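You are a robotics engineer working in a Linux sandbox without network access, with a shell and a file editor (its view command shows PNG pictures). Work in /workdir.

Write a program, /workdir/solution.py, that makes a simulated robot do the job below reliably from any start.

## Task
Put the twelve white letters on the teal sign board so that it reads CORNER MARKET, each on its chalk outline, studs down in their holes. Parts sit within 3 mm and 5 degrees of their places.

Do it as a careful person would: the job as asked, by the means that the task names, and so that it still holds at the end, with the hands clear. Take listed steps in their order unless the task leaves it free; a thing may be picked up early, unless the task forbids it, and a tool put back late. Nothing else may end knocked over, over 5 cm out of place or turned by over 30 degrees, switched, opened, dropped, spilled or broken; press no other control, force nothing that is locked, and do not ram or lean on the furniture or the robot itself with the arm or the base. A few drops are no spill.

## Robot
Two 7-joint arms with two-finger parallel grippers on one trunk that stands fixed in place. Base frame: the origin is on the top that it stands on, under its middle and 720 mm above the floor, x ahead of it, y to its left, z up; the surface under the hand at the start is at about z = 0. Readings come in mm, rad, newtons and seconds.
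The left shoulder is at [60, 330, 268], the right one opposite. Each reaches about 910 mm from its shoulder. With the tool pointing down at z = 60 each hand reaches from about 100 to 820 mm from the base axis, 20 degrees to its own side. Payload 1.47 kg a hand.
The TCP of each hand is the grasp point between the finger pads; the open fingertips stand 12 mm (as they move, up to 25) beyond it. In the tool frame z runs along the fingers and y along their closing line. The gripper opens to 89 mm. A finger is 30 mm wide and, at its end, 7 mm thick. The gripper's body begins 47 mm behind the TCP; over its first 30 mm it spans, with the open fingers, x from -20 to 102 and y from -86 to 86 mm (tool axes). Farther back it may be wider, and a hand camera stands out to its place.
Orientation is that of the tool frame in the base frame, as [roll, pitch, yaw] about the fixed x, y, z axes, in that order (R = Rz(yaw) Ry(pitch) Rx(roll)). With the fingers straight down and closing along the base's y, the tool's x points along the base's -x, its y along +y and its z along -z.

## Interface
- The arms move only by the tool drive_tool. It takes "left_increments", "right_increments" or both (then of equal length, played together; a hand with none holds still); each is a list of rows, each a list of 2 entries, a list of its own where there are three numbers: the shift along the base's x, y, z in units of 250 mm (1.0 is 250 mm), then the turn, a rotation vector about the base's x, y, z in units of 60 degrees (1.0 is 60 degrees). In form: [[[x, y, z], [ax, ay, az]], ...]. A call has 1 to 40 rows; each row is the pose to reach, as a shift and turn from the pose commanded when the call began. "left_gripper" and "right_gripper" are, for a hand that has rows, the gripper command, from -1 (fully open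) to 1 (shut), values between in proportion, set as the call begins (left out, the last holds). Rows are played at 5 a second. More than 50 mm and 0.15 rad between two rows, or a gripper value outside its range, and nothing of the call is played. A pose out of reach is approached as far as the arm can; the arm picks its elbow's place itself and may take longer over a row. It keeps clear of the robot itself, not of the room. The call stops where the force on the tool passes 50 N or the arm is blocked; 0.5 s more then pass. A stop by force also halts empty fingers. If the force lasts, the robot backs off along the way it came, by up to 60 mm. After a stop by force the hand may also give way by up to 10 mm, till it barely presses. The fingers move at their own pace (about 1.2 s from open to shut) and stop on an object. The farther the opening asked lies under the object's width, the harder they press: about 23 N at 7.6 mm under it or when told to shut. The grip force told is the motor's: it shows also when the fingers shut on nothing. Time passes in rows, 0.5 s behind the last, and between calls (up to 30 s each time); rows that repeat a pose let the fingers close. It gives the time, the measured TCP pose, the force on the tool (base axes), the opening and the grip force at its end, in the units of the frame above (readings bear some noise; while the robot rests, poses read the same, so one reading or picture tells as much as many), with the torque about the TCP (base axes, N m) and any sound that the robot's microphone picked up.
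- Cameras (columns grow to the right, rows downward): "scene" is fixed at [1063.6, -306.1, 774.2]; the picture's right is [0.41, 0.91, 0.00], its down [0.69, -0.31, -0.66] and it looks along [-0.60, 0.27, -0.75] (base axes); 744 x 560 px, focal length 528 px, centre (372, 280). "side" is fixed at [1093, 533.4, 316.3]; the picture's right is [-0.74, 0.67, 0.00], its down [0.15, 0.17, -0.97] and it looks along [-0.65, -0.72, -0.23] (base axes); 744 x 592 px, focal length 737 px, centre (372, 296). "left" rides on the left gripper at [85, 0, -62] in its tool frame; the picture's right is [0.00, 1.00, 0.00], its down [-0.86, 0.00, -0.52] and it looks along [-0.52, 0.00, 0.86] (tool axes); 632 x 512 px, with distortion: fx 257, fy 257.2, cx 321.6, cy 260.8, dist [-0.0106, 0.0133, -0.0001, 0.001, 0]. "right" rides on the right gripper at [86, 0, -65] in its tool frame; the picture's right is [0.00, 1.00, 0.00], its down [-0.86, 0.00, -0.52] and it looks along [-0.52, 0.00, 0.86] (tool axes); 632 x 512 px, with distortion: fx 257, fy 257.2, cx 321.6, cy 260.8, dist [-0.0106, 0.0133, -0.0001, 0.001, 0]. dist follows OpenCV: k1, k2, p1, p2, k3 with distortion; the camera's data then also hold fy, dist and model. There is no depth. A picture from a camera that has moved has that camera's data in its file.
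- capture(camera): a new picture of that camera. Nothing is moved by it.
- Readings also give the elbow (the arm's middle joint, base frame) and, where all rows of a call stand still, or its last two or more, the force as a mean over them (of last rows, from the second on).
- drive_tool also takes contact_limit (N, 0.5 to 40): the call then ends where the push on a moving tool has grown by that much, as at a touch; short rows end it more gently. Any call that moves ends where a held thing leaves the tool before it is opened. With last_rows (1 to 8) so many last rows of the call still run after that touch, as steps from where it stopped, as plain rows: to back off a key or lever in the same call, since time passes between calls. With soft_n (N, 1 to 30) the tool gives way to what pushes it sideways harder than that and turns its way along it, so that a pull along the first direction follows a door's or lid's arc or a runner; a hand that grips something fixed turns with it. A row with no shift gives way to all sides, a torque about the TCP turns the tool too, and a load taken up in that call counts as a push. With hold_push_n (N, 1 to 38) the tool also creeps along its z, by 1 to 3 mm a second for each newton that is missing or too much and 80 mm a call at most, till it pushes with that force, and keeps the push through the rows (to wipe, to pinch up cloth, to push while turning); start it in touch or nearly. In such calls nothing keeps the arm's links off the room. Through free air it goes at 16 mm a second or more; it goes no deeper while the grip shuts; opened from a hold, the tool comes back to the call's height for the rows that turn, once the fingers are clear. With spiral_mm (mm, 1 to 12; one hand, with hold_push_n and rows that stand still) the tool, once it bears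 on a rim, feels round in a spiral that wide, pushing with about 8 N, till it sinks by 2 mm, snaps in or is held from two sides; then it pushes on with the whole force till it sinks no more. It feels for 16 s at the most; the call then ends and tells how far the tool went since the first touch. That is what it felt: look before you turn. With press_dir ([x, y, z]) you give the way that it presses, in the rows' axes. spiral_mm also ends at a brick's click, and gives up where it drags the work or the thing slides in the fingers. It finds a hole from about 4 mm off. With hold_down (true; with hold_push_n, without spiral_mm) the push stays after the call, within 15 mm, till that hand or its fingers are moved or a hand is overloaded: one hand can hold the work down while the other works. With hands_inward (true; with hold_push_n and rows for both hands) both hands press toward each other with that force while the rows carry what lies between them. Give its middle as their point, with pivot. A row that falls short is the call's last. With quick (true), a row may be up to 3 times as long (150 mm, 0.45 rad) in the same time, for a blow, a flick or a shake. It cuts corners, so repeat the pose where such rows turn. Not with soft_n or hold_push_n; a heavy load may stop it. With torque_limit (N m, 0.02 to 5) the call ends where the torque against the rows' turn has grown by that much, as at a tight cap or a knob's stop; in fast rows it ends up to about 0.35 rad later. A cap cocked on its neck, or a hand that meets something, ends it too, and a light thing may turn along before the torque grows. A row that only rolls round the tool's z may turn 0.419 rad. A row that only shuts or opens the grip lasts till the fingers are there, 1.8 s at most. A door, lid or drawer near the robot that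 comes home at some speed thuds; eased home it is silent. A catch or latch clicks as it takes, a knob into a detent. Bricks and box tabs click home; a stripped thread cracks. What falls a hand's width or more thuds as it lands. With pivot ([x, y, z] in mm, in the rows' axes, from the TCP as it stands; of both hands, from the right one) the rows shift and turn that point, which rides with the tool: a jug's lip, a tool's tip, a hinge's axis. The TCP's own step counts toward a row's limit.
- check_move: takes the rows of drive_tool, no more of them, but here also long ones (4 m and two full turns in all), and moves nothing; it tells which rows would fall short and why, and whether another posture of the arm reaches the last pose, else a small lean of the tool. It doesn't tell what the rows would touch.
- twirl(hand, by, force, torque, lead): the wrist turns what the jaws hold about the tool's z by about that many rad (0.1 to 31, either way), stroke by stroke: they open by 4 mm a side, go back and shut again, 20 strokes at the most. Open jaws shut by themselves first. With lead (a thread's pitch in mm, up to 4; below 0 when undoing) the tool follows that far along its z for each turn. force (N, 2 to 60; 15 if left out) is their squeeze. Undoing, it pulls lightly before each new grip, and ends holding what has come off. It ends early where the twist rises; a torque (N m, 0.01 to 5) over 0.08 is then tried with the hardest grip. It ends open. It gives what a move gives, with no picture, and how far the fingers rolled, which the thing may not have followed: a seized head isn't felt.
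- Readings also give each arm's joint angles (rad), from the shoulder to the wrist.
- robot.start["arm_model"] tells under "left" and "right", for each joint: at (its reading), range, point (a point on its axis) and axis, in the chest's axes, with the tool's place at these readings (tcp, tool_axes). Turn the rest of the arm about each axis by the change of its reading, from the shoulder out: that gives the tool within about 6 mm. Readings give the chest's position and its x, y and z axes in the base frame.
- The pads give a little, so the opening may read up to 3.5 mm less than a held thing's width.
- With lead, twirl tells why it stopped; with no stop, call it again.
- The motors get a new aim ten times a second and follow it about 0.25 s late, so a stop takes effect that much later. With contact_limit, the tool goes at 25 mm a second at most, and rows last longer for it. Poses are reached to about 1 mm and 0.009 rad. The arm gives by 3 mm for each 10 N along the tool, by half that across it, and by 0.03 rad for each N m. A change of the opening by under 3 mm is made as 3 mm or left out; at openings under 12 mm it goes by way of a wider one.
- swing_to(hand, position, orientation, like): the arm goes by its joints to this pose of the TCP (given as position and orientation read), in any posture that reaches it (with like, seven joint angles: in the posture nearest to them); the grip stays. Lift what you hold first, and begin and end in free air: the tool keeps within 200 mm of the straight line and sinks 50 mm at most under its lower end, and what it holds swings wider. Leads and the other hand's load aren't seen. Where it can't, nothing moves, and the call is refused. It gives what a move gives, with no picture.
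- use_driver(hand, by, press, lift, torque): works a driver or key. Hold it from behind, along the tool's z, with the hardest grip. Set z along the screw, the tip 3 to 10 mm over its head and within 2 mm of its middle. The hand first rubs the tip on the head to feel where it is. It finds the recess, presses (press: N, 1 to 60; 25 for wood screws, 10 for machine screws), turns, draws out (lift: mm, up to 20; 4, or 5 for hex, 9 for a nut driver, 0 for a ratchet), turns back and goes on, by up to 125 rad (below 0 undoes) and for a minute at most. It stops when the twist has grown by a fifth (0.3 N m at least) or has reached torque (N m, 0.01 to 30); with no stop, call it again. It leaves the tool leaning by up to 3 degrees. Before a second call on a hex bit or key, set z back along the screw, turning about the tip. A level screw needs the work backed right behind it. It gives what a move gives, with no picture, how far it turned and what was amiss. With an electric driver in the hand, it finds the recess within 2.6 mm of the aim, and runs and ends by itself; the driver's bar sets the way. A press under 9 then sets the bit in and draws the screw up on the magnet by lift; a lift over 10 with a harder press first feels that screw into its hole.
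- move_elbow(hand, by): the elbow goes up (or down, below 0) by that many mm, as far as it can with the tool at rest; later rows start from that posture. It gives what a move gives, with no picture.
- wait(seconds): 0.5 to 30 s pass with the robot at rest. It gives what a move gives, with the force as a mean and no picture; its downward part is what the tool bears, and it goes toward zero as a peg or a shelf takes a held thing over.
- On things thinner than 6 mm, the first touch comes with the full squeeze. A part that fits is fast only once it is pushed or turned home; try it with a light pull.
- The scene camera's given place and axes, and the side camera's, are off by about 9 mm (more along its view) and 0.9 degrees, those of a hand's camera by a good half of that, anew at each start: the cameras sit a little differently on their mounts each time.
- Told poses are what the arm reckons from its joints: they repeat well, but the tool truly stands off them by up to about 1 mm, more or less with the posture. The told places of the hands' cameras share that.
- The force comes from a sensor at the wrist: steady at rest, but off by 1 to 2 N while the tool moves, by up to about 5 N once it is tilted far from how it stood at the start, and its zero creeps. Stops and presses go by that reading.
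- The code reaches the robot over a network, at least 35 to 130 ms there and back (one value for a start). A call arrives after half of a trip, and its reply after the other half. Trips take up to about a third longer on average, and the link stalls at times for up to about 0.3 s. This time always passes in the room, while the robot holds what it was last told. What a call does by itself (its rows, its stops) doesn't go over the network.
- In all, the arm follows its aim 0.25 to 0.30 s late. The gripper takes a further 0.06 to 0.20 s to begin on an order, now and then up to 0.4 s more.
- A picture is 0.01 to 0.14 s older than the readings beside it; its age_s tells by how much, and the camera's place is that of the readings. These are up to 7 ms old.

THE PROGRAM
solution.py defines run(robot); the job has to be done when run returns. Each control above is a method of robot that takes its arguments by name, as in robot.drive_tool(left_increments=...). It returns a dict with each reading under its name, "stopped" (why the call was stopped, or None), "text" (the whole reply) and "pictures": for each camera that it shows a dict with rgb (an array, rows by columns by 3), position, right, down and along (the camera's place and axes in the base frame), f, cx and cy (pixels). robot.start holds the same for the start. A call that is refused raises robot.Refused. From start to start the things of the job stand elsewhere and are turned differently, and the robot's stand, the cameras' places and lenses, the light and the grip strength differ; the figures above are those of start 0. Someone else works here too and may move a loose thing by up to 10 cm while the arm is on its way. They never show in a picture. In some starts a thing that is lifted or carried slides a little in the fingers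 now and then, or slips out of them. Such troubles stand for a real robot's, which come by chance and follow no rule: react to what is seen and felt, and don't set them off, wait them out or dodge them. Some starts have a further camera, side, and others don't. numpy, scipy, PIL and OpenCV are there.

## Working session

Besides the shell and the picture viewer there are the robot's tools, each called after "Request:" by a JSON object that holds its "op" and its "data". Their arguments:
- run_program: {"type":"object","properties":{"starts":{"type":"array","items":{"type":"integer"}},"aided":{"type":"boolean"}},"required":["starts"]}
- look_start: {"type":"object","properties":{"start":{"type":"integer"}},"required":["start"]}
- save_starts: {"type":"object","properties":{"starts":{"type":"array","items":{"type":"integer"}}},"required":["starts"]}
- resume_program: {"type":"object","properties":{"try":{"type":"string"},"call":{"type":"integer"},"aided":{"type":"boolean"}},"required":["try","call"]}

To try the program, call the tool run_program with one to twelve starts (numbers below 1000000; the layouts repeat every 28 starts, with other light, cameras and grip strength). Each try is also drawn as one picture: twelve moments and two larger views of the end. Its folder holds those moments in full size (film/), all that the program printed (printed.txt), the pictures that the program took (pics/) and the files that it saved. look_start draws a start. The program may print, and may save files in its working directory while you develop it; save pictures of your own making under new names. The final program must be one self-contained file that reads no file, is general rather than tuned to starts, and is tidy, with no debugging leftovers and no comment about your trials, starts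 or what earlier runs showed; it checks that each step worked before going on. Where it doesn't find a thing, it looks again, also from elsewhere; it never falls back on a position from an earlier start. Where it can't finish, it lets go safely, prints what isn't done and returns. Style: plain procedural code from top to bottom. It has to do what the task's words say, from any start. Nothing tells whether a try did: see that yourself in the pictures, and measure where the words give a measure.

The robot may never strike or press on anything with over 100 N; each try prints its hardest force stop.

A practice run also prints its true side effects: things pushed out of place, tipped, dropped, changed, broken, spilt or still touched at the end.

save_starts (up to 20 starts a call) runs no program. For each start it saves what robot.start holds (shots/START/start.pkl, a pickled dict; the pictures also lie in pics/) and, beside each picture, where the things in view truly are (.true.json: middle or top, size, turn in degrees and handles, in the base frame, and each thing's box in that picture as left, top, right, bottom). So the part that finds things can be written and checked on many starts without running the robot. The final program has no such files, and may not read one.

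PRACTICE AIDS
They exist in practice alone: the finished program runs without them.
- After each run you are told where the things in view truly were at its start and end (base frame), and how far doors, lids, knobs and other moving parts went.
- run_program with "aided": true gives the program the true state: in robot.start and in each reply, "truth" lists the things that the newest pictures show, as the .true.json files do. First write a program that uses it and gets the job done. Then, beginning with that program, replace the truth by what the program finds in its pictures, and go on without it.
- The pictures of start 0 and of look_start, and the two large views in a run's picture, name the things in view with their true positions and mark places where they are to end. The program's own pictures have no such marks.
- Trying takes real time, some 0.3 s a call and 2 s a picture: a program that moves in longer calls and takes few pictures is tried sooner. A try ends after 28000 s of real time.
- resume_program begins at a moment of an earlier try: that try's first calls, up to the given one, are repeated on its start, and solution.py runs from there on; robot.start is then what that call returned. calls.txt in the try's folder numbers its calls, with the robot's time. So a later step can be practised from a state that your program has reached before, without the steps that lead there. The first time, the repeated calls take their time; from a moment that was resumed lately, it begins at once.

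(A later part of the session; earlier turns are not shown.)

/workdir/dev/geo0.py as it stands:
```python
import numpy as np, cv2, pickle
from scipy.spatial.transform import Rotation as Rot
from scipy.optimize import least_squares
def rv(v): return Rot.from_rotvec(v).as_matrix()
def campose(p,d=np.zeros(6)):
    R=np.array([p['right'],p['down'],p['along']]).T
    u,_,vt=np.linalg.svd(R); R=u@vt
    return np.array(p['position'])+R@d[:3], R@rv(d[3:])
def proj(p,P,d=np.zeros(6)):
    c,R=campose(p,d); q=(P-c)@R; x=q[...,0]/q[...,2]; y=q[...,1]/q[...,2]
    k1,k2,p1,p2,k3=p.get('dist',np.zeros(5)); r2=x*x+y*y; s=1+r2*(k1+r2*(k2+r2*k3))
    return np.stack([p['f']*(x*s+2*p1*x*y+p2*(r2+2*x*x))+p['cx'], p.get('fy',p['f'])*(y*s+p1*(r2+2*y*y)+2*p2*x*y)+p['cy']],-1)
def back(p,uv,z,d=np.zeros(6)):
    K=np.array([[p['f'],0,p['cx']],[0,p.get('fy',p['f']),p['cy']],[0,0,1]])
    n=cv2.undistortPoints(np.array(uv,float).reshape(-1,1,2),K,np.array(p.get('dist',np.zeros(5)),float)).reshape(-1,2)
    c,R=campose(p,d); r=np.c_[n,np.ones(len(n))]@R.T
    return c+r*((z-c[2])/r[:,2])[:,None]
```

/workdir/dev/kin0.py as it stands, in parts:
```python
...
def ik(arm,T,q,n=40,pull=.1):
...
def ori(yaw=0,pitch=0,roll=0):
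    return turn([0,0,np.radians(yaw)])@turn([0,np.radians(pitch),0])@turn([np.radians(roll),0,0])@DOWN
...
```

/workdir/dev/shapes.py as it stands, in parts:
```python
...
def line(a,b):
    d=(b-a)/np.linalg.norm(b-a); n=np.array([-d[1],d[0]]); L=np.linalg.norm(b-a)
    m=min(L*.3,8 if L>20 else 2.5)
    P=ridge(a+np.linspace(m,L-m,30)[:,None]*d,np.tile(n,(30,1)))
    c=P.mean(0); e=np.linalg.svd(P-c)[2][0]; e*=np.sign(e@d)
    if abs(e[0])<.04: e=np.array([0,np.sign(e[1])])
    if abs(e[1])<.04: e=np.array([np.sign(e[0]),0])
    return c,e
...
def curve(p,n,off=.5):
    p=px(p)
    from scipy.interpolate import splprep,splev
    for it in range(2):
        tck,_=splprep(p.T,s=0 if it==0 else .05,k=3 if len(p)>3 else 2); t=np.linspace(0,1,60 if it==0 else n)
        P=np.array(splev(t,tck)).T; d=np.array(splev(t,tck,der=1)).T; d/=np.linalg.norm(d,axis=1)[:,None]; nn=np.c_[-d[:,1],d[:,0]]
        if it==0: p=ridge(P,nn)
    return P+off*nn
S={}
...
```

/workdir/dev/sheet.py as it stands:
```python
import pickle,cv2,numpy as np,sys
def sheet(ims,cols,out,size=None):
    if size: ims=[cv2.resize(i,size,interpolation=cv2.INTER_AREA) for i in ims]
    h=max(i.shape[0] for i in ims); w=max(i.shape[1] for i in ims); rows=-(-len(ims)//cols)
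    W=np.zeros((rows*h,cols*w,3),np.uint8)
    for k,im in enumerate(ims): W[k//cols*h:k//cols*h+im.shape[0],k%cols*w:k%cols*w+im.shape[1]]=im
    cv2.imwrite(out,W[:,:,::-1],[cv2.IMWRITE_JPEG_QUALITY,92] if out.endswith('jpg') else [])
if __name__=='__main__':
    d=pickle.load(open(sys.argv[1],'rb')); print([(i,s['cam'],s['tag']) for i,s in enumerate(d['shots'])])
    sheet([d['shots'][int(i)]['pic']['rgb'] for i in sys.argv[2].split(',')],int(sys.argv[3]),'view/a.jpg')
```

View /workdir/view/a.jpg

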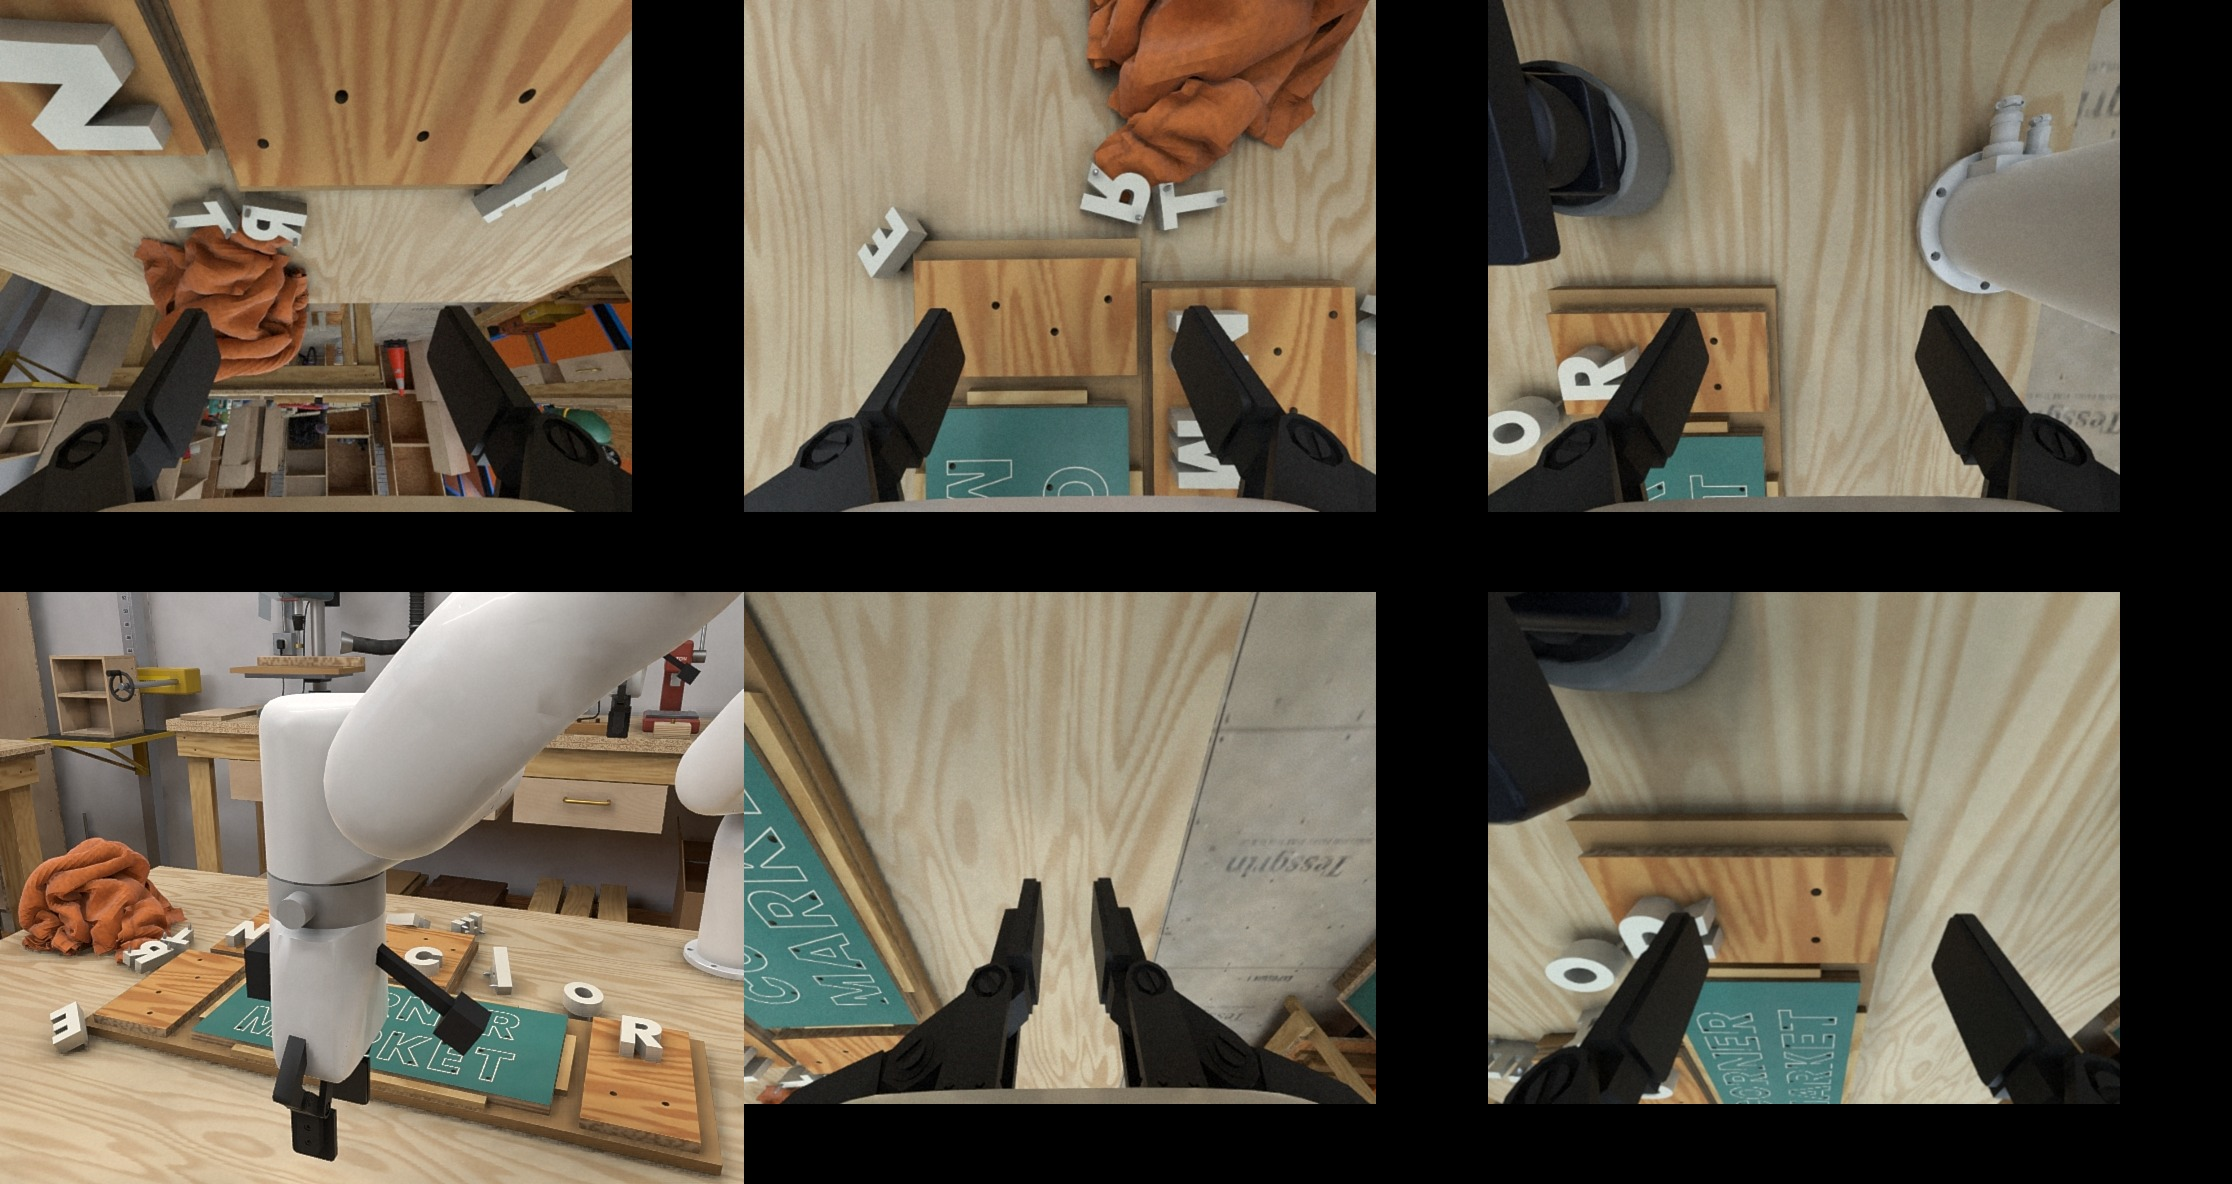

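```bash
cd /workdir; cat > dev/chroma.py <<'E'
import sys; sys.path.insert(0,'dev')
from sheet import *
d=pickle.load(open('runs/005_start24/shots.pkl','rb')); d0=pickle.load(open('runs/004_start0/shots.pkl','rb'))
ims=[d['shots'][4]['pic']['rgb'],d['shots'][5]['pic']['rgb'],d0['shots'][3]['pic']['rgb']]
for i in (4,5,13,20,22):
    ims.append(pickle.load(open(f'shots/{i}/start.pkl','rb'))['pictures']['right']['rgb'])
out=[]
for im in ims:
    im=im[:310,60:560]
    f=cv2.GaussianBlur(im.astype(np.float32),(0,0),1)+2
    c=np.log(f[...,0]/f[...,2])
    out+=[im,cv2.applyColorMap(np.clip((c+.1)*400,0,255).astype(np.uint8),cv2.COLORMAP_TURBO)[:,:,::-1]]
sheet(out,4,'view/a.jpg')
E
python3 dev/chroma.py
```

```text
(no output)
```

View /workdir/view/a.jpg

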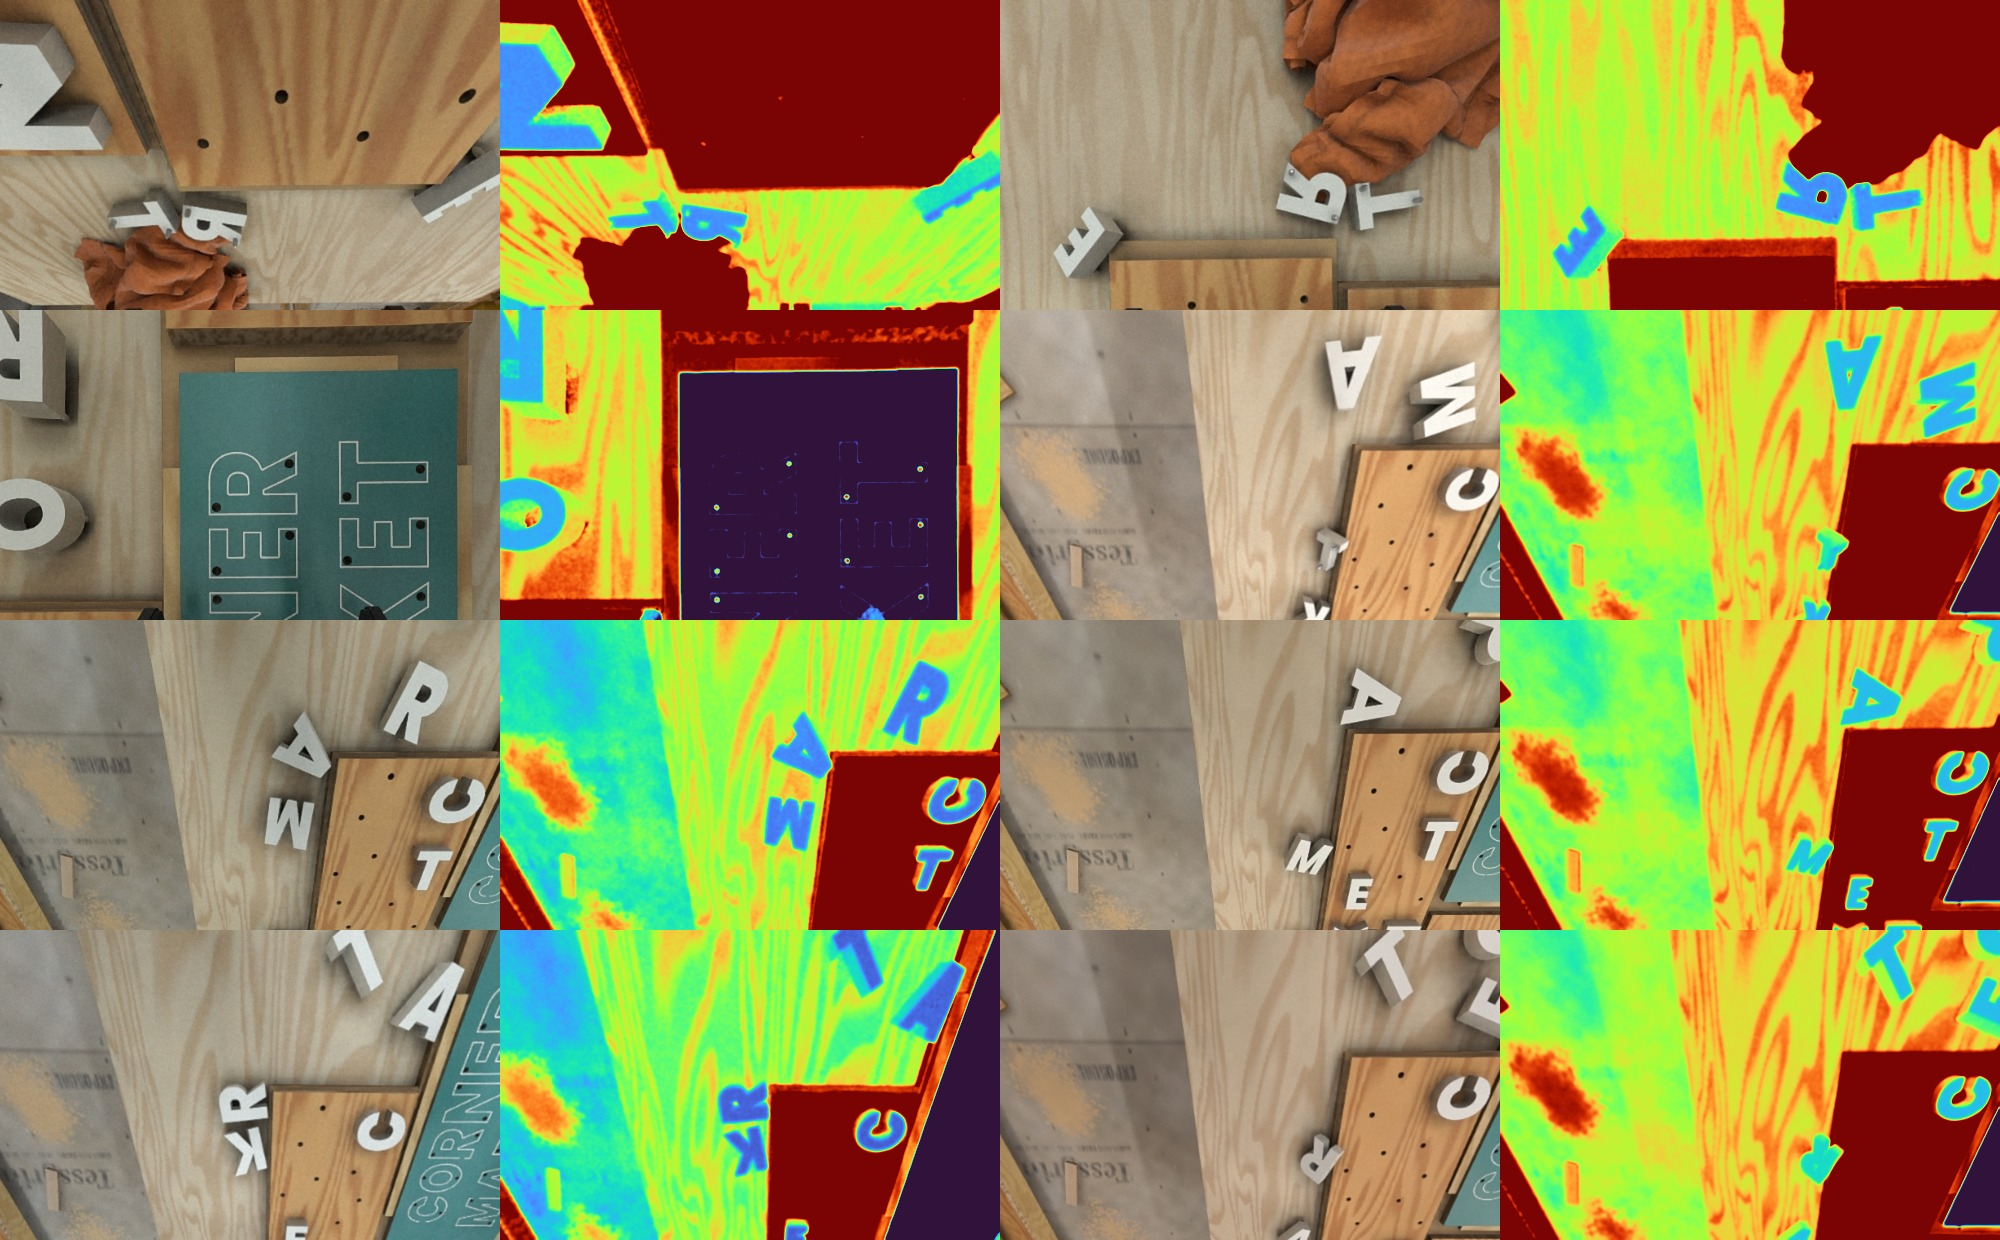

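```bash
cd /workdir; cat >> dev/shapes.py <<'E'
print('=========')
def fix(r): return (np.array(r)-[.22,.42])/.9981
def grow(r,off=.15):
    d=np.roll(r,-1,0)-r; d/=np.linalg.norm(d,axis=1)[:,None]; n=np.c_[-d[:,1],d[:,0]]; m=np.roll(n,1,0)
    return r+off*(n+m)/np.maximum(1+(n*m).sum(1),.15)[:,None]
bowl=curve(np.array([(870,487),(900,489),(935,505),(955,535),(961,565),(954,598),(936,622),(920,633)]),13)
hole=curve(np.array([(868,598),(886,597),(902,586),(907,569),(902,551),(886,541),(868,540)]),9)
legR=lambda y:(3.34+(-57.16-y)*.45/.89,y)
legL=lambda y:(-10.81+(-57.89-y)*.43/.9,y)
S['R']=[np.array([(-30.71,-68.39),(-30.71,-12.79),(-9.5,-12.79)]+[tuple(b) for b in bowl[2:12]]+[(-.2,-45.7),legR(-46.3),legR(-68.39),legL(-68.39),legL(-47.45),(-17.41,-47.45),(-17.41,-68.39)]),
 np.array([(-17.42,-25.42),(-17.42,-37.47),(-10.5,-37.47),(-8,-37.05)]+[tuple(b) for b in hole[2:7]]+[(-8,-25.85),(-10.5,-25.42)])]
S['O']=[curve(np.c_[622+99*np.cos(t),241-123*np.sin(t)],33)[:-1],curve(np.c_[622+49*np.cos(t),241+66*np.sin(t)],21)[:-1]]
Co=curve([(479,293),(456,334),(420,358),(381,364),(335,353),(293,313),(275,241),(293,170),(335,130),(381,119),(420,125),(456,149),(479,190)],27)
Ci=curve([(418,197),(403,182),(381,175),(352,186),(335,211),(330,241),(335,272),(352,297),(381,308),(403,301),(418,286)],17)
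S['C']=[np.r_[[(-97.35,33.63)],Co[1:-1],[(-97.35,49.1),(-111.6,49.1)],Ci[1:-1],[(-111.6,33.63)]]]
studs=dict(C=[(-127,19),(-112,62)],O=[(-67,18),(-67,64)],N=[(16,18),(52,64)],M=[(-146,-64),(-104,-18)],A=[(-84,-64),(-61,-18)],R=[(-26,-18),(1,-64)],K=[(22,-18),(53,-64)],E=[(76,-18),(98,-64)],T=[(116,-18),(133,-64)])
for k in 'ACEKMNORT':
    rs=[grow(fix(r)) for r in S[k]]; c=(rs[0].min(0)+rs[0].max(0))/2; c=np.array([round(c[0],1),41*np.sign(c[1])])
    print(k,c,np.ptp(rs[0],axis=0),(np.array(studs[k])-c).round(1).tolist())
    for r in rs: print('   ',' '.join('%g,%g'%tuple(np.round(q,1)+0) for q in r-c))
E
python3 dev/shapes.py | sed -n '/=====/,$p'
```

```text
=========
A [-65.1 -41. ] [51.6 56. ] [[-18.9, -23.0], [4.1, 23.0]]
    -25.8,-28.1 -7.8,27.9 7.9,27.9 25.8,-28.1 11.4,-28.1 8.7,-19 -8.8,-19 -11.5,-28.1
    -0.1,11.3 -5.3,-7.1 5.3,-7.1
C [-121.2   41. ] [47.35 55.6 ] [[-5.8, -22.0], [9.2, 21.0]]
    23.7,-7.6 20.3,-16.5 17.1,-20.9 12.9,-24.5 8,-26.8 2.6,-27.8 -2.8,-27.7 -8.1,-26.5 -12.9,-23.9 -17,-20.2 -20,-15.7 -22.1,-10.7 -23.3,-5.4 -23.7,0 -23.4,5.4 -22.2,10.7 -20.1,15.7 -17,20.2 -12.9,23.9 -8.2,26.5 -2.8,27.7 2.6,27.8 8,26.8 12.9,24.4 17.1,21 20.4,16.5 23.7,7.6 9.1,7.6 5.7,12.2 2.5,13.7 -1,13.9 -4.4,12.8 -7.1,10.4 -8.9,7.2 -9.8,3.7 -10.1,0 -9.8,-3.7 -8.9,-7.2 -7.1,-10.4 -4.4,-12.8 -1,-13.9 2.5,-13.7 5.7,-12.2 9.1,-7.6
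E [ 87.1 -41. ] [31.58 56.07] [[-11.1, 23.0], [10.9, -23.0]]
    -15.8,-28.1 -15.8,28 15.8,28 15.8,15.5 -2,15.5 -2,6.3 13.7,6.3 13.7,-5.5 -2,-5.5 -2,-15.7 15.8,-15.7 15.8,-28.1
K [ 40. -41.] [45.64 55.99] [[-18.0, 23.0], [13.0, -23.0]]
    -22.8,-28.1 -22.8,27.9 -9.2,27.9 -9.2,3.7 6.2,27.9 21.9,27.9 3.8,0.8 22.8,-28.1 6.4,-28.1 -9.2,-3.3 -9.2,-28.1
M [-125.2  -41. ] [52.32 56.06] [[-20.8, -23.0], [21.2, 23.0]]
    -26.1,-28 -26.1,27.9 -11.1,27.9 0.2,-8.7 11.2,27.9 26.2,27.9 26.2,-28.1 13.8,-28.1 13.9,4 5.2,-28.1 -5.1,-28.1 -13.8,4.3 -13.7,-28
N [34. 41.] [45.58 56.03] [[-18.0, -23.0], [18.0, 23.0]]
    -22.8,-28 -22.8,28 -9.1,28 9.2,-3.5 9.2,28.1 22.8,28.1 22.8,-27.9 9.2,-27.9 -9.2,3.6 -9.2,-28
O [-67.1  41. ] [44.65 55.84] [[0.1, -23.0], [0.1, 23.0]]
    0,27.9 4.9,27.3 9.6,25.5 13.6,22.5 16.9,18.8 19.3,14.5 21.1,9.8 22,5 22.3,0.1 22,-4.8 21.1,-9.7 19.4,-14.3 16.9,-18.6 13.6,-22.4 9.6,-25.4 5,-27.3 0,-27.9 -4.9,-27.3 -9.6,-25.4 -13.6,-22.5 -16.9,-18.7 -19.3,-14.4 -21,-9.8 -22,-4.9 -22.3,0 -22,4.9 -21.1,9.7 -19.4,14.4 -16.9,18.7 -13.6,22.4 -9.6,25.4 -5,27.3
    0,-13.9 3.7,-13.1 6.7,-10.9 8.7,-7.7 9.7,-4 10,0 9.7,3.9 8.7,7.7 6.7,10.9 3.7,13.2 0,13.9 -3.7,13.2 -6.7,11 -8.7,7.7 -9.7,4 -10,0.1 -9.7,-3.9 -8.7,-7.6 -6.7,-10.9 -3.7,-13.1
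R [-11. -41.] [40.2  56.01] [[-15.0, 23.0], [12.0, -23.0]]
    -20.1,-28.1 -20.1,27.9 1.3,27.9 7.3,27.2 11.3,25.6 14.7,23.1 17.2,19.8 18.9,16 19.7,11.8 19.6,7.6 18.7,3.5 16.8,-0.2 14,-3.4 10.6,-5.3 8.8,-5.9 20.1,-28.1 4.9,-28.1 -5.1,-7.1 -6.5,-7.1 -6.5,-28.1
    -6.5,15 -6.5,3.2 0.2,3.2 2.7,3.6 4,4.3 5.5,6.3 6,9 5.5,11.8 4,13.8 2.7,14.5 0.2,15
T [131.2 -41. ] [39.77 56.01] [[-15.2, 23.0], [1.8, -23.0]]
    -6.9,-28.1 -6.9,15.6 -19.8,15.6 -19.8,28 19.9,28 19.9,15.7 6.7,15.7 6.7,-28.1
```

```bash
cd /workdir; mkdir -p src; cat > src/p1_model.py <<'E'
"""Set twelve studded letters into the holes of a sign board, so that it reads CORNER MARKET.

The hand cameras are calibrated on the board's holes. Each letter is found by fitting its 3D shape
to several pictures, picked up, turned over or regripped where needed, measured again in the
fingers and lowered into its holes. Lengths are in mm, angles in rad; a pose is a 4x4 matrix.
"""
from functools import lru_cache
from types import SimpleNamespace

import cv2
import numpy as np
from scipy.optimize import least_squares
from scipy.spatial import ConvexHull
from scipy.spatial.transform import Rotation

# ---------------------------------------------------------------- the parts

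# A letter's frame: x to its right, y to its top, z out of its face, origin in the middle of its back.
THICK, STUD_LENGTH, STUD_RADIUS = 18.0, 10.0, 2.0
OUTLINES = {
    "A": ["-25.8,-28 -7.8,28 7.8,28 25.8,-28 11.4,-28 8.7,-19 -8.7,-19 -11.4,-28", "0,11.3 -5.3,-7.1 5.3,-7.1"],
    "C": ["23.7,-7.6 22.4,-12.2 20.3,-16.5 17.1,-20.9 12.9,-24.5 8,-26.8 2.6,-27.8 -2.8,-27.7 -8.1,-26.5 "
          "-12.9,-23.9 -17,-20.2 -20,-15.7 -22.1,-10.7 -23.3,-5.4 -23.7,0 -23.3,5.4 -22.1,10.7 -20,15.7 -17,20.2 "
          "-12.9,23.9 -8.1,26.5 -2.8,27.7 2.6,27.8 8,26.8 12.9,24.5 17.1,20.9 20.3,16.5 22.4,12.2 23.7,7.6 9.1,7.6 "
          "7.7,10.1 5.7,12.2 2.5,13.7 -1,13.9 -4.4,12.8 -7.1,10.4 -8.9,7.2 -9.8,3.7 -10.1,0 -9.8,-3.7 -8.9,-7.2 "
          "-7.1,-10.4 -4.4,-12.8 -1,-13.9 2.5,-13.7 5.7,-12.2 7.7,-10.1 9.1,-7.6"],
    "E": ["-15.8,-28 -15.8,28 15.8,28 15.8,15.6 -2,15.6 -2,6.3 13.7,6.3 13.7,-5.5 -2,-5.5 -2,-15.6 15.8,-15.6 "
          "15.8,-28"],
    "K": ["-22.8,-28 -22.8,28 -9.2,28 -9.2,3.7 6.2,28 21.9,28 3.8,0.8 22.8,-28 6.4,-28 -9.2,-3.3 -9.2,-28"],
    "M": ["-26.1,-28 -26.1,28 -11.1,28 0,-8.7 11.1,28 26.1,28 26.1,-28 13.8,-28 13.8,4.1 5.1,-28 -5.1,-28 "
          "-13.8,4.1 -13.8,-28"],
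    "N": ["-22.8,-28 -22.8,28 -9.2,28 9.2,-3.5 9.2,28 22.8,28 22.8,-28 9.2,-28 -9.2,3.5 -9.2,-28"],
    "O": ["0,27.9 5,27.3 9.6,25.4 13.6,22.4 16.9,18.7 19.4,14.4 21,9.7 22,4.9 22.3,0 22,-4.9 21,-9.7 19.4,-14.4 "
          "16.9,-18.7 13.6,-22.4 9.6,-25.4 5,-27.3 0,-27.9 -5,-27.3 -9.6,-25.4 -13.6,-22.4 -16.9,-18.7 -19.4,-14.4 "
          "-21,-9.7 -22,-4.9 -22.3,0 -22,4.9 -21,9.7 -19.4,14.4 -16.9,18.7 -13.6,22.4 -9.6,25.4 -5,27.3",
          "0,-13.9 3.7,-13.1 6.7,-10.9 8.7,-7.7 9.7,-4 10,0 9.7,4 8.7,7.7 6.7,10.9 3.7,13.1 0,13.9 -3.7,13.1 "
          "-6.7,10.9 -8.7,7.7 -9.7,4 -10,0 -9.7,-4 -8.7,-7.7 -6.7,-10.9 -3.7,-13.1"],
    "R": ["-20.1,-28 -20.1,28 1.3,28 7.3,27.2 11.3,25.6 14.7,23.1 17.2,19.8 18.9,16 19.7,11.8 19.6,7.6 18.7,3.5 "
          "16.8,-0.2 14,-3.4 8.8,-5.9 20.1,-28 4.9,-28 -5.1,-7.1 -6.5,-7.1 -6.5,-28",
          "-6.5,15 -6.5,3.2 0.2,3.2 2.7,3.6 4,4.3 5.5,6.3 6,9 5.5,11.8 4,13.8 2.7,14.5 0.2,15"],
    "T": ["-6.8,-28 -6.8,15.6 -19.8,15.6 -19.8,28 19.8,28 19.8,15.6 6.8,15.6 6.8,-28"],
}
STUDS = {"A": [(-18.9, -23), (4.1, 23)], "C": [(-5.8, -22), (9.2, 21)], "E": [(-11.1, 23), (10.9, -23)],
         "K": [(-18, 23), (13, -23)], "M": [(-20.8, -23), (21.2, 23)], "N": [(-18, -23), (18, 23)],
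         "O": [(0, -23), (0, 23)], "R": [(-15, 23), (12, -23)], "T": [(-15.2, 23), (1.8, -23)]}
REVERSIBLE = "NO"  # the same after half a turn, studs included

# The board's frame lies in the middle of its face, with x along the text.
BOARD_HEIGHT = 26.0
PLACES = [("C", -121.2, 41), ("O", -67, 41), ("R", -17, 41), ("N", 34, 41), ("E", 81.1, 41), ("R", 125, 41),
          ("M", -125.2, -41), ("A", -65.1, -41), ("R", -11, -41), ("K", 40, -41), ("E", 87.1, -41), ("T", 131.2, -41)]
HOLES = np.array([(x + u, y + v, 0) for name, x, y in PLACES for u, v in STUDS[name]])

HANDS = ("left", "right")
UP = np.array([0.0, 0.0, 1.0])


# ---------------------------------------------------------------- geometry

def turn(vector):
    """Rotation matrices from rotation vectors."""
    vector = np.asarray(vector, float)
    return Rotation.from_rotvec(vector.reshape(-1, 3)).as_matrix().reshape(vector.shape[:-1] + (3, 3))


def rotvec(matrix):
    return Rotation.from_matrix(matrix.reshape(-1, 3, 3)).as_rotvec().reshape(matrix.shape[:-2] + (3,))


def frame(rotation=np.eye(3), origin=(0, 0, 0)):
    rotation, origin = np.asarray(rotation, float), np.asarray(origin, float)
    pose = np.zeros(np.broadcast_shapes(rotation.shape[:-2], origin.shape[:-1]) + (4, 4))
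    pose[..., :3, :3], pose[..., :3, 3], pose[..., 3, 3] = rotation, origin, 1
    return pose


def shift(vector):
    return frame(origin=vector)


def nudge(six):
    """The pose for a small shift and rotation vector."""
    return frame(turn(six[..., 3:6]), six[..., :3])


def inverse(pose):
    back = np.swapaxes(pose[..., :3, :3], -1, -2)
    return frame(back, -(back @ pose[..., :3, 3:])[..., 0])


def apply(pose, points):
    return points @ np.swapaxes(pose[..., :3, :3], -1, -2) + pose[..., None, :3, 3]


def norm(vectors):
    return np.linalg.norm(vectors, axis=-1)


def unit(vectors):
    return vectors / np.maximum(norm(vectors), 1e-9)[..., None]


def apart(a, b):
    """Distance and angle between two poses."""
    return norm(a[..., :3, 3] - b[..., :3, 3]), norm(rotvec(a[..., :3, :3] @ np.swapaxes(b[..., :3, :3], -1, -2)))


def grid(*axes):
    """All combinations of the given values, one in each row."""
    return np.stack(np.meshgrid(*axes, indexing="ij"), -1).reshape(-1, len(axes)).astype(float)


def onto(a, b):
    """The shortest rotations that take the directions a to b."""
    axis = np.cross(a, b + 1e-7)
    return turn(unit(axis) * np.arctan2(norm(axis), np.sum(a * b, -1))[..., None])

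E
cat > dev/base0.py <<'E'
def make_arm(start,hand):
    m=start['arm_model'][hand]; chest=frame(np.array(start['chest axes']).T,start['chest position'])
    axis=unit(np.array(m['axis'])@chest[:3,:3].T)
    point=apply(chest,np.array(m['point']))
    K=np.zeros((7,4,4)); K[:,:3,:3]=np.cross(np.eye(3)[None],axis[:,None]); K[:,:3,3]=-np.cross(axis,point)
    return SimpleNamespace(at=np.array(m['at']),range=np.array(m['range']),axis=axis,point=point,K=K,K2=K@K,tool=chest@frame(np.array(m['tool_axes']).T,m['tcp']))
E
sed -n '/^def links/,$p' dev/kin0.py >> dev/base0.py
cat >> dev/base0.py <<'E'
import time,pickle
np.set_printoptions(precision=2,suppress=True,linewidth=200)
G=SimpleNamespace()
def init(robot):
    G.robot=robot; G.arms={h:make_arm(robot.start,h) for h in HANDS}; G.last=robot.start; G.shots=[]
def swing(h,T,quiet=True):
    p=T[:3,3]; R=T[:3,:3]; a=G.arms[h]; s=-1 if h=='left' else 1
    az=np.arctan2(p[1]-a.point[0,1],p[0]-a.point[0,0])
    seeds=np.array([[s*az,0,0,1.5,0,1.4,j] for j in(-2,0,2)])
    q,e=ik(a,T,seeds); k=np.argmin(e+abs(q[:,6])+3*abs(q[:,4])); q=q[k]
    if e[k]>1: print('no ik',h,p); return
    try: r=G.robot.swing_to(hand=h,position=list(map(float,p)),orientation=list(Rotation.from_matrix(R).as_euler('xyz')),like=list(q))
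    except G.robot.Refused as ex: print('refused',h,p,q,ex); return
    G.last=r
    if r['stopped']: print(r['stopped'])
    return r
def snap(h,tag=''):
    r=G.robot.capture(camera=h); G.shots.append(dict(cam=h,tag=tag,pic=r['pictures'][h],read={k:v for k,v in G.last.items() if k not in('pictures','truth','text')},truth=r.get('truth')))
def save(): pickle.dump(dict(start=G.robot.start,shots=G.shots),open('shots.pkl','wb'))
def aim(target,R,dist):
    return frame(R,np.array(target)-R@(np.array([-.19,0,.98])*dist+[85,0,-62]))
def drive(h,rows,**k):
    G.last=G.robot.drive_tool(**{h+'_increments':[[list(np.array(r[:3])/250),list(np.array(r[3:])/np.radians(60))] for r in rows]},**k); return G.last
E
cat src/p1_model.py dev/base0.py > solution.py; cat >> solution.py <<'E'
def run(robot):
    init(robot)
    swing('left',frame(ori(),[250,520,300]))
    B=[405,36,26]
    for R in(ori(90,10),ori(0,30),ori(180,10,-20),ori(180,-20),ori(0,-10,20)):
        if swing('right',aim(B,R,260)): snap('right','cal')
    for t,R,d in(([0,0,80],ori(180,35),330),([0,0,80],ori(-130,60),330),([0,0,200],ori(180,80+180-180)@np.eye(3),330),([0,-30,100],ori(140,-50),300),([0,0,250],ori(180,-75),330),([0,0,100],ori(180,-55),330),([0,0,100],ori(215,-55),330)):
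        if swing('right',aim(t,R,d)): snap('right','trunk')
    for x in(150,300,450,600,750):
      for y in(-170,40):
        if swing('right',aim([x,y,20],ori(180 if x>500 else 0,10),270)): snap('right','jig')
    # precision test
    swing('right',frame(ori(),[400,-5,100]))
    p0=np.array(G.last['right_position']); c=np.zeros(3)
    for d in([.3,0,0],[.3,0,0],[.3,0,0],[.3,0,0],[-.3,0,0],[-.3,0,0],[-.3,0,0],[0,.3,0],[0,.3,0],[0,.3,0],[0,-.3,0],[0,-.3,0],[0,0,-2],[0,0,-2],[0,0,-2],[0,0,-2],[0,0,-2],[0,0,0]):
        c+=d; r=drive('right',[list(d)+[0,0,0]]); print(c,np.array(r['right_position'])-p0-c,r['right_orientation'],r['right_joint angles'])
    swing('right',frame(ori(0,0),[450,-300,250]))
    # view the left gripper
    for g in(-1,-.25):
        drive('left',[[0]*6],left_gripper=g)
        for yaw in(0,90):
            swing('left',frame(ori(yaw),[450,50,120]))
            if swing('right',aim([450,50,190],ori(90,-80),300)): snap('right','gripper')
    save()
E
```

```text
(no output)
```

Request:
{"op": "run_program", "data": {"starts": [26], "aided": true}}

```text
start 26: the program ran to its end; ended at 122 s after 78 calls; force stops 0; side effects: none; picture: runs/006_start26/film.png
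truly, at the start (base frame, mm): cut c letter middle [401.0, -113.0, 30.0], turned 180.0 degrees; cut o letter middle [133.0, 84.0, 30.0], turned -90.0 degrees; cut r letter middle [487.0, -201.0, 30.0], turned -180.0 degrees; cut n letter middle [659.0, -113.0, 30.0], turned 180.0 degrees; cut e letter middle [475.0, -283.0, 13.0], turned 49.0 degrees; cut r letter middle [677.0, -12.0, 30.0], turned -180.0 degrees; cut m letter middle [573.0, -113.0, 30.0], turned 180.0 degrees; cut a letter middle [311.0, -104.0, 12.0], turned 52.0 degrees; cut r letter middle [278.0, -215.0, 14.0], turned 52.0 degrees; cut k letter middle [735.0, -194.0, 15.0], turned -163.0 degrees; cut e letter middle [589.0, 170.0, 13.0], turned 60.0 degrees; cut t letter middle [655.0, -275.0, 12.0], turned 112.0 degrees; sign board middle [405.0, 36.0, 20.0], turned 180.0 degrees; sign jig board middle [405.0, -54.0, 13.0], turned 180.0 degrees
truly, at the end (base frame, mm): cut c letter middle [401.0, -113.0, 30.0], turned 180.0 degrees; cut o letter middle [133.0, 84.0, 30.0], turned -90.0 degrees; cut r letter middle [487.0, -201.0, 30.0], turned -180.0 degrees; cut n letter middle [659.0, -113.0, 30.0], turned 180.0 degrees; cut e letter middle [475.0, -283.0, 13.0], turned 49.0 degrees; cut r letter middle [677.0, -12.0, 30.0], turned -180.0 degrees; cut m letter middle [573.0, -113.0, 30.0], turned 180.0 degrees; cut a letter middle [311.0, -104.0, 12.0], turned 52.0 degrees; cut r letter middle [278.0, -215.0, 14.0], turned 52.0 degrees; cut k letter middle [735.0, -194.0, 15.0], turned -163.0 degrees; cut e letter middle [589.0, 170.0, 13.0], turned 60.0 degrees; cut t letter middle [655.0, -275.0, 12.0], turned 112.0 degrees; sign board middle [405.0, 36.0, 20.0], turned 180.0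 degrees; sign jig board middle [405.0, -54.0, 13.0], turned 180.0 degrees; drawer divider middle [455.0, -287.0, -161.0], turned 180.0 degrees; drawer jig board middle [455.0, -225.0, -203.0], turned 180.0 degrees
refused right [-168.2     0.    281.34] [ 2.4   0.09  0.02  1.81 -0.39  1.71  2.46] it found no way there; nothing moved
[0.3 0.  0. ] [-0.3  0.1  0. ] [-3.14, 0.0, 3.138] [0.675, 0.185, 0.089, 2.213, -0.028, 0.745, -2.356]
[0.6 0.  0. ] [-0.6  0.1  0. ] [-3.14, 0.0, 3.138] [0.675, 0.185, 0.089, 2.213, -0.028, 0.745, -2.356]
[0.9 0.  0. ] [ 0.  -0.5  0.1] [-3.14, 0.0, 3.138] [0.674, 0.187, 0.087, 2.211, -0.026, 0.747, -2.36]
[1.2 0.  0. ] [-0.5 -0.5  0. ] [-3.14, 0.0, 3.138] [0.674, 0.187, 0.087, 2.211, -0.028, 0.747, -2.358]
[0.9 0.  0. ] [-0.2 -0.5  0.1] [-3.14, 0.0, 3.138] [0.674, 0.187, 0.087, 2.211, -0.028, 0.747, -2.358]
[0.6 0.  0. ] [ 0.1 -0.5  0. ] [-3.14, 0.0, 3.138] [0.674, 0.187, 0.087, 2.211, -0.028, 0.747, -2.358]
[0.3 0.  0. ] [-0.6  0.3  0.2] [-3.14, 0.0, 3.14] [0.675, 0.185, 0.089, 2.213, -0.028, 0.745, -2.356]
[0.3 0.3 0. ] [-0.4 -0.1  0.2] [-3.14, 0.0, 3.138] [0.675, 0.185, 0.089, 2.213, -0.028, 0.745, -2.356]
[0.3 0.6 0. ] [-0.4 -0.4  0.2] [-3.14, 0.0, 3.138] [0.675, 0.185, 0.089, 2.213, -0.028, 0.745, -2.356]
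[0.3 0.9 0. ] [ 0.2  0.5 -0.2] [-3.14, 0.0, 3.14] [0.675, 0.188, 0.089, 2.208, -0.028, 0.747, -2.356]
[0.3 0.6 0. ] [ 0.1  0.7 -0.2] [-3.14, 0.0, 3.138] [0.675, 0.188, 0.089, 2.208, -0.028, 0.747, -2.356]
[0.3 0.3 0. ] [-0.3 -0.4 -0.1] [-3.14, 0.0, 3.138] [0.675, 0.185, 0.089, 2.213, -0.028, 0.745, -2.356]
[ 0.3  0.3 -2. ] [-0.4 -0.2 -0.1] [-3.138, 0.0, 3.138] [0.675, 0.19, 0.089, 2.215, -0.028, 0.74, -2.356]
[ 0.3  0.3 -4. ] [-0.5  0.1 -0.4] [-3.138, 0.0, 3.138] [0.674, 0.195, 0.089, 2.215, -0.03, 0.735, -2.354]
[ 0.3  0.3 -6. ] [-0.2 -0.1  0. ] [-3.14, 0.0, 3.138] [0.674, 0.197, 0.089, 2.215, -0.03, 0.73, -2.354]
[ 0.3  0.3 -8. ] [-0.4  0.2  0.7] [-3.14, 0.0, 3.138] [0.674, 0.201, 0.089, 2.217, -0.03, 0.726, -2.354]
[  0.3   0.3 -10. ] [-0.3 -0.   0.5] [-3.14, 0.0, 3.14] [0.674, 0.206, 0.089, 2.218, -0.031, 0.721, -2.354]
[  0.3   0.3 -10. ] [-0.2 -0.   0.7] [-3.14, 0.0, 3.138] [0.674, 0.204, 0.089, 2.218, -0.031, 0.721, -2.354]
```

```bash
cd /workdir; cat > dev/cal1.py <<'E'
import sys; sys.path.insert(0,'dev'); sys.path.insert(0,'src')
from geo0 import *
from sheet import sheet
from p1_model import *
D=pickle.load(open('runs/006_start26/shots.pkl','rb'))
H=np.c_[405-HOLES[:,0],36-HOLES[:,1],26+0*HOLES[:,0]]
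d=np.zeros(6)
for it,tol in enumerate((14,8,3,2)):
    O=[]
    for i,s in enumerate(D['shots']):
        if s['tag'] not in('cal','jig'): continue
        p=s['pic']; g=p['rgb'][:,:,1].astype(np.float32); bg=cv2.medianBlur(p['rgb'][:,:,1],21).astype(np.float32)
        n,l,stt,c=cv2.connectedComponentsWithStats((cv2.GaussianBlur(g,(0,0),.7)<bg*.7).astype(np.uint8))
        c=c[(stt[:,4]>5)&(stt[:,4]<90)]; P=back(p,c,26,d); dd=norm(P[:,None]-H); k=dd.min(1)<tol
        O.append((p,c[k],H[dd.argmin(1)[k]]))
    r=least_squares(lambda d:np.concatenate([(proj(p,h,d)-c).ravel() for p,c,h in O]),d,loss='cauchy',f_scale=tol/4); d=r.x; print(d,np.median(abs(r.fun)),len(r.fun))
np.save('dev/cal1.npy',d)
print([(i,s['tag']) for i,s in enumerate(D['shots'])])
def ortho(p,z,x0,x1,y0,y1,k):
    x,y=np.meshgrid(np.arange(x0,x1,1/k),np.arange(y1,y0,-1/k)); uv=proj(p,np.stack([x,y,0*x+z],-1),d).astype(np.float32)
    return cv2.remap(p['rgb'],uv[...,0],uv[...,1],cv2.INTER_CUBIC)
out=[]
for s in D['shots']:
    if s['tag']=='gripper':
        p=s['pic']; k=2.5
        x,z=np.meshgrid(np.arange(-130,130,1/k),np.arange(290,-30,-1/k)); uv=proj(p,np.stack([450+x,50+0*x,120+z],-1),d).astype(np.float32)
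        im=cv2.remap(p['rgb'],uv[...,0],uv[...,1],cv2.INTER_CUBIC)
        for a in range(-120,130,20): cv2.line(im,(int((a+130)*k),0),(int((a+130)*k),800),(255,0,0) if a else (0,255,0),1)
        for a in range(-20,290,20): cv2.line(im,(0,int((290-a)*k)),(650,int((290-a)*k)),(255,0,0) if a%100 else (0,255,0),1)
        out.append(im); print(p['position'])
sheet([out[0],out[1],out[3]],3,'view/a.jpg')
sheet([s['pic']['rgb'] for s in D['shots'] if s['tag']=='trunk'],3,'view/b.jpg')
E
python3 dev/cal1.py
```

```text
[ 1.68190270e+00  4.99875276e+00 -4.36839381e+00  7.64541930e-04
 -6.29584509e-03  1.15922476e-02] 0.780601107510833 464
[ 1.69917168e+00  4.54106511e+00 -4.41944255e+00 -8.01661418e-04
 -5.91424914e-03  1.20006975e-02] 0.7019087278166865 454
[ 1.82631115e+00  4.55969106e+00 -3.97341450e+00 -7.09529831e-04
 -5.03225002e-03  1.13027521e-02] 0.6050570565053448 434
[ 2.96988942e+00  4.47128699e+00 -4.52119415e+00 -6.70063185e-04
 -8.33475003e-03  1.05251422e-02] 0.5521767942985605 332
[(0, 'cal'), (1, 'cal'), (2, 'cal'), (3, 'cal'), (4, 'cal'), (5, 'trunk'), (6, 'trunk'), (7, 'trunk'), (8, 'trunk'), (9, 'trunk'), (10, 'trunk'), (11, 'jig'), (12, 'jig'), (13, 'jig'), (14, 'jig'), (15, 'jig'), (16, 'jig'), (17, 'jig'), (18, 'jig'), (19, 'jig'), (20, 'jig'), (21, 'gripper'), (22, 'gripper'), (23, 'gripper'), (24, 'gripper')]
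[ 450.1 -252.2  182.8]
[ 450.1 -252.2  182.8]
[ 450.1 -252.2  182.8]
[ 450.2 -252.2  182.8]
```

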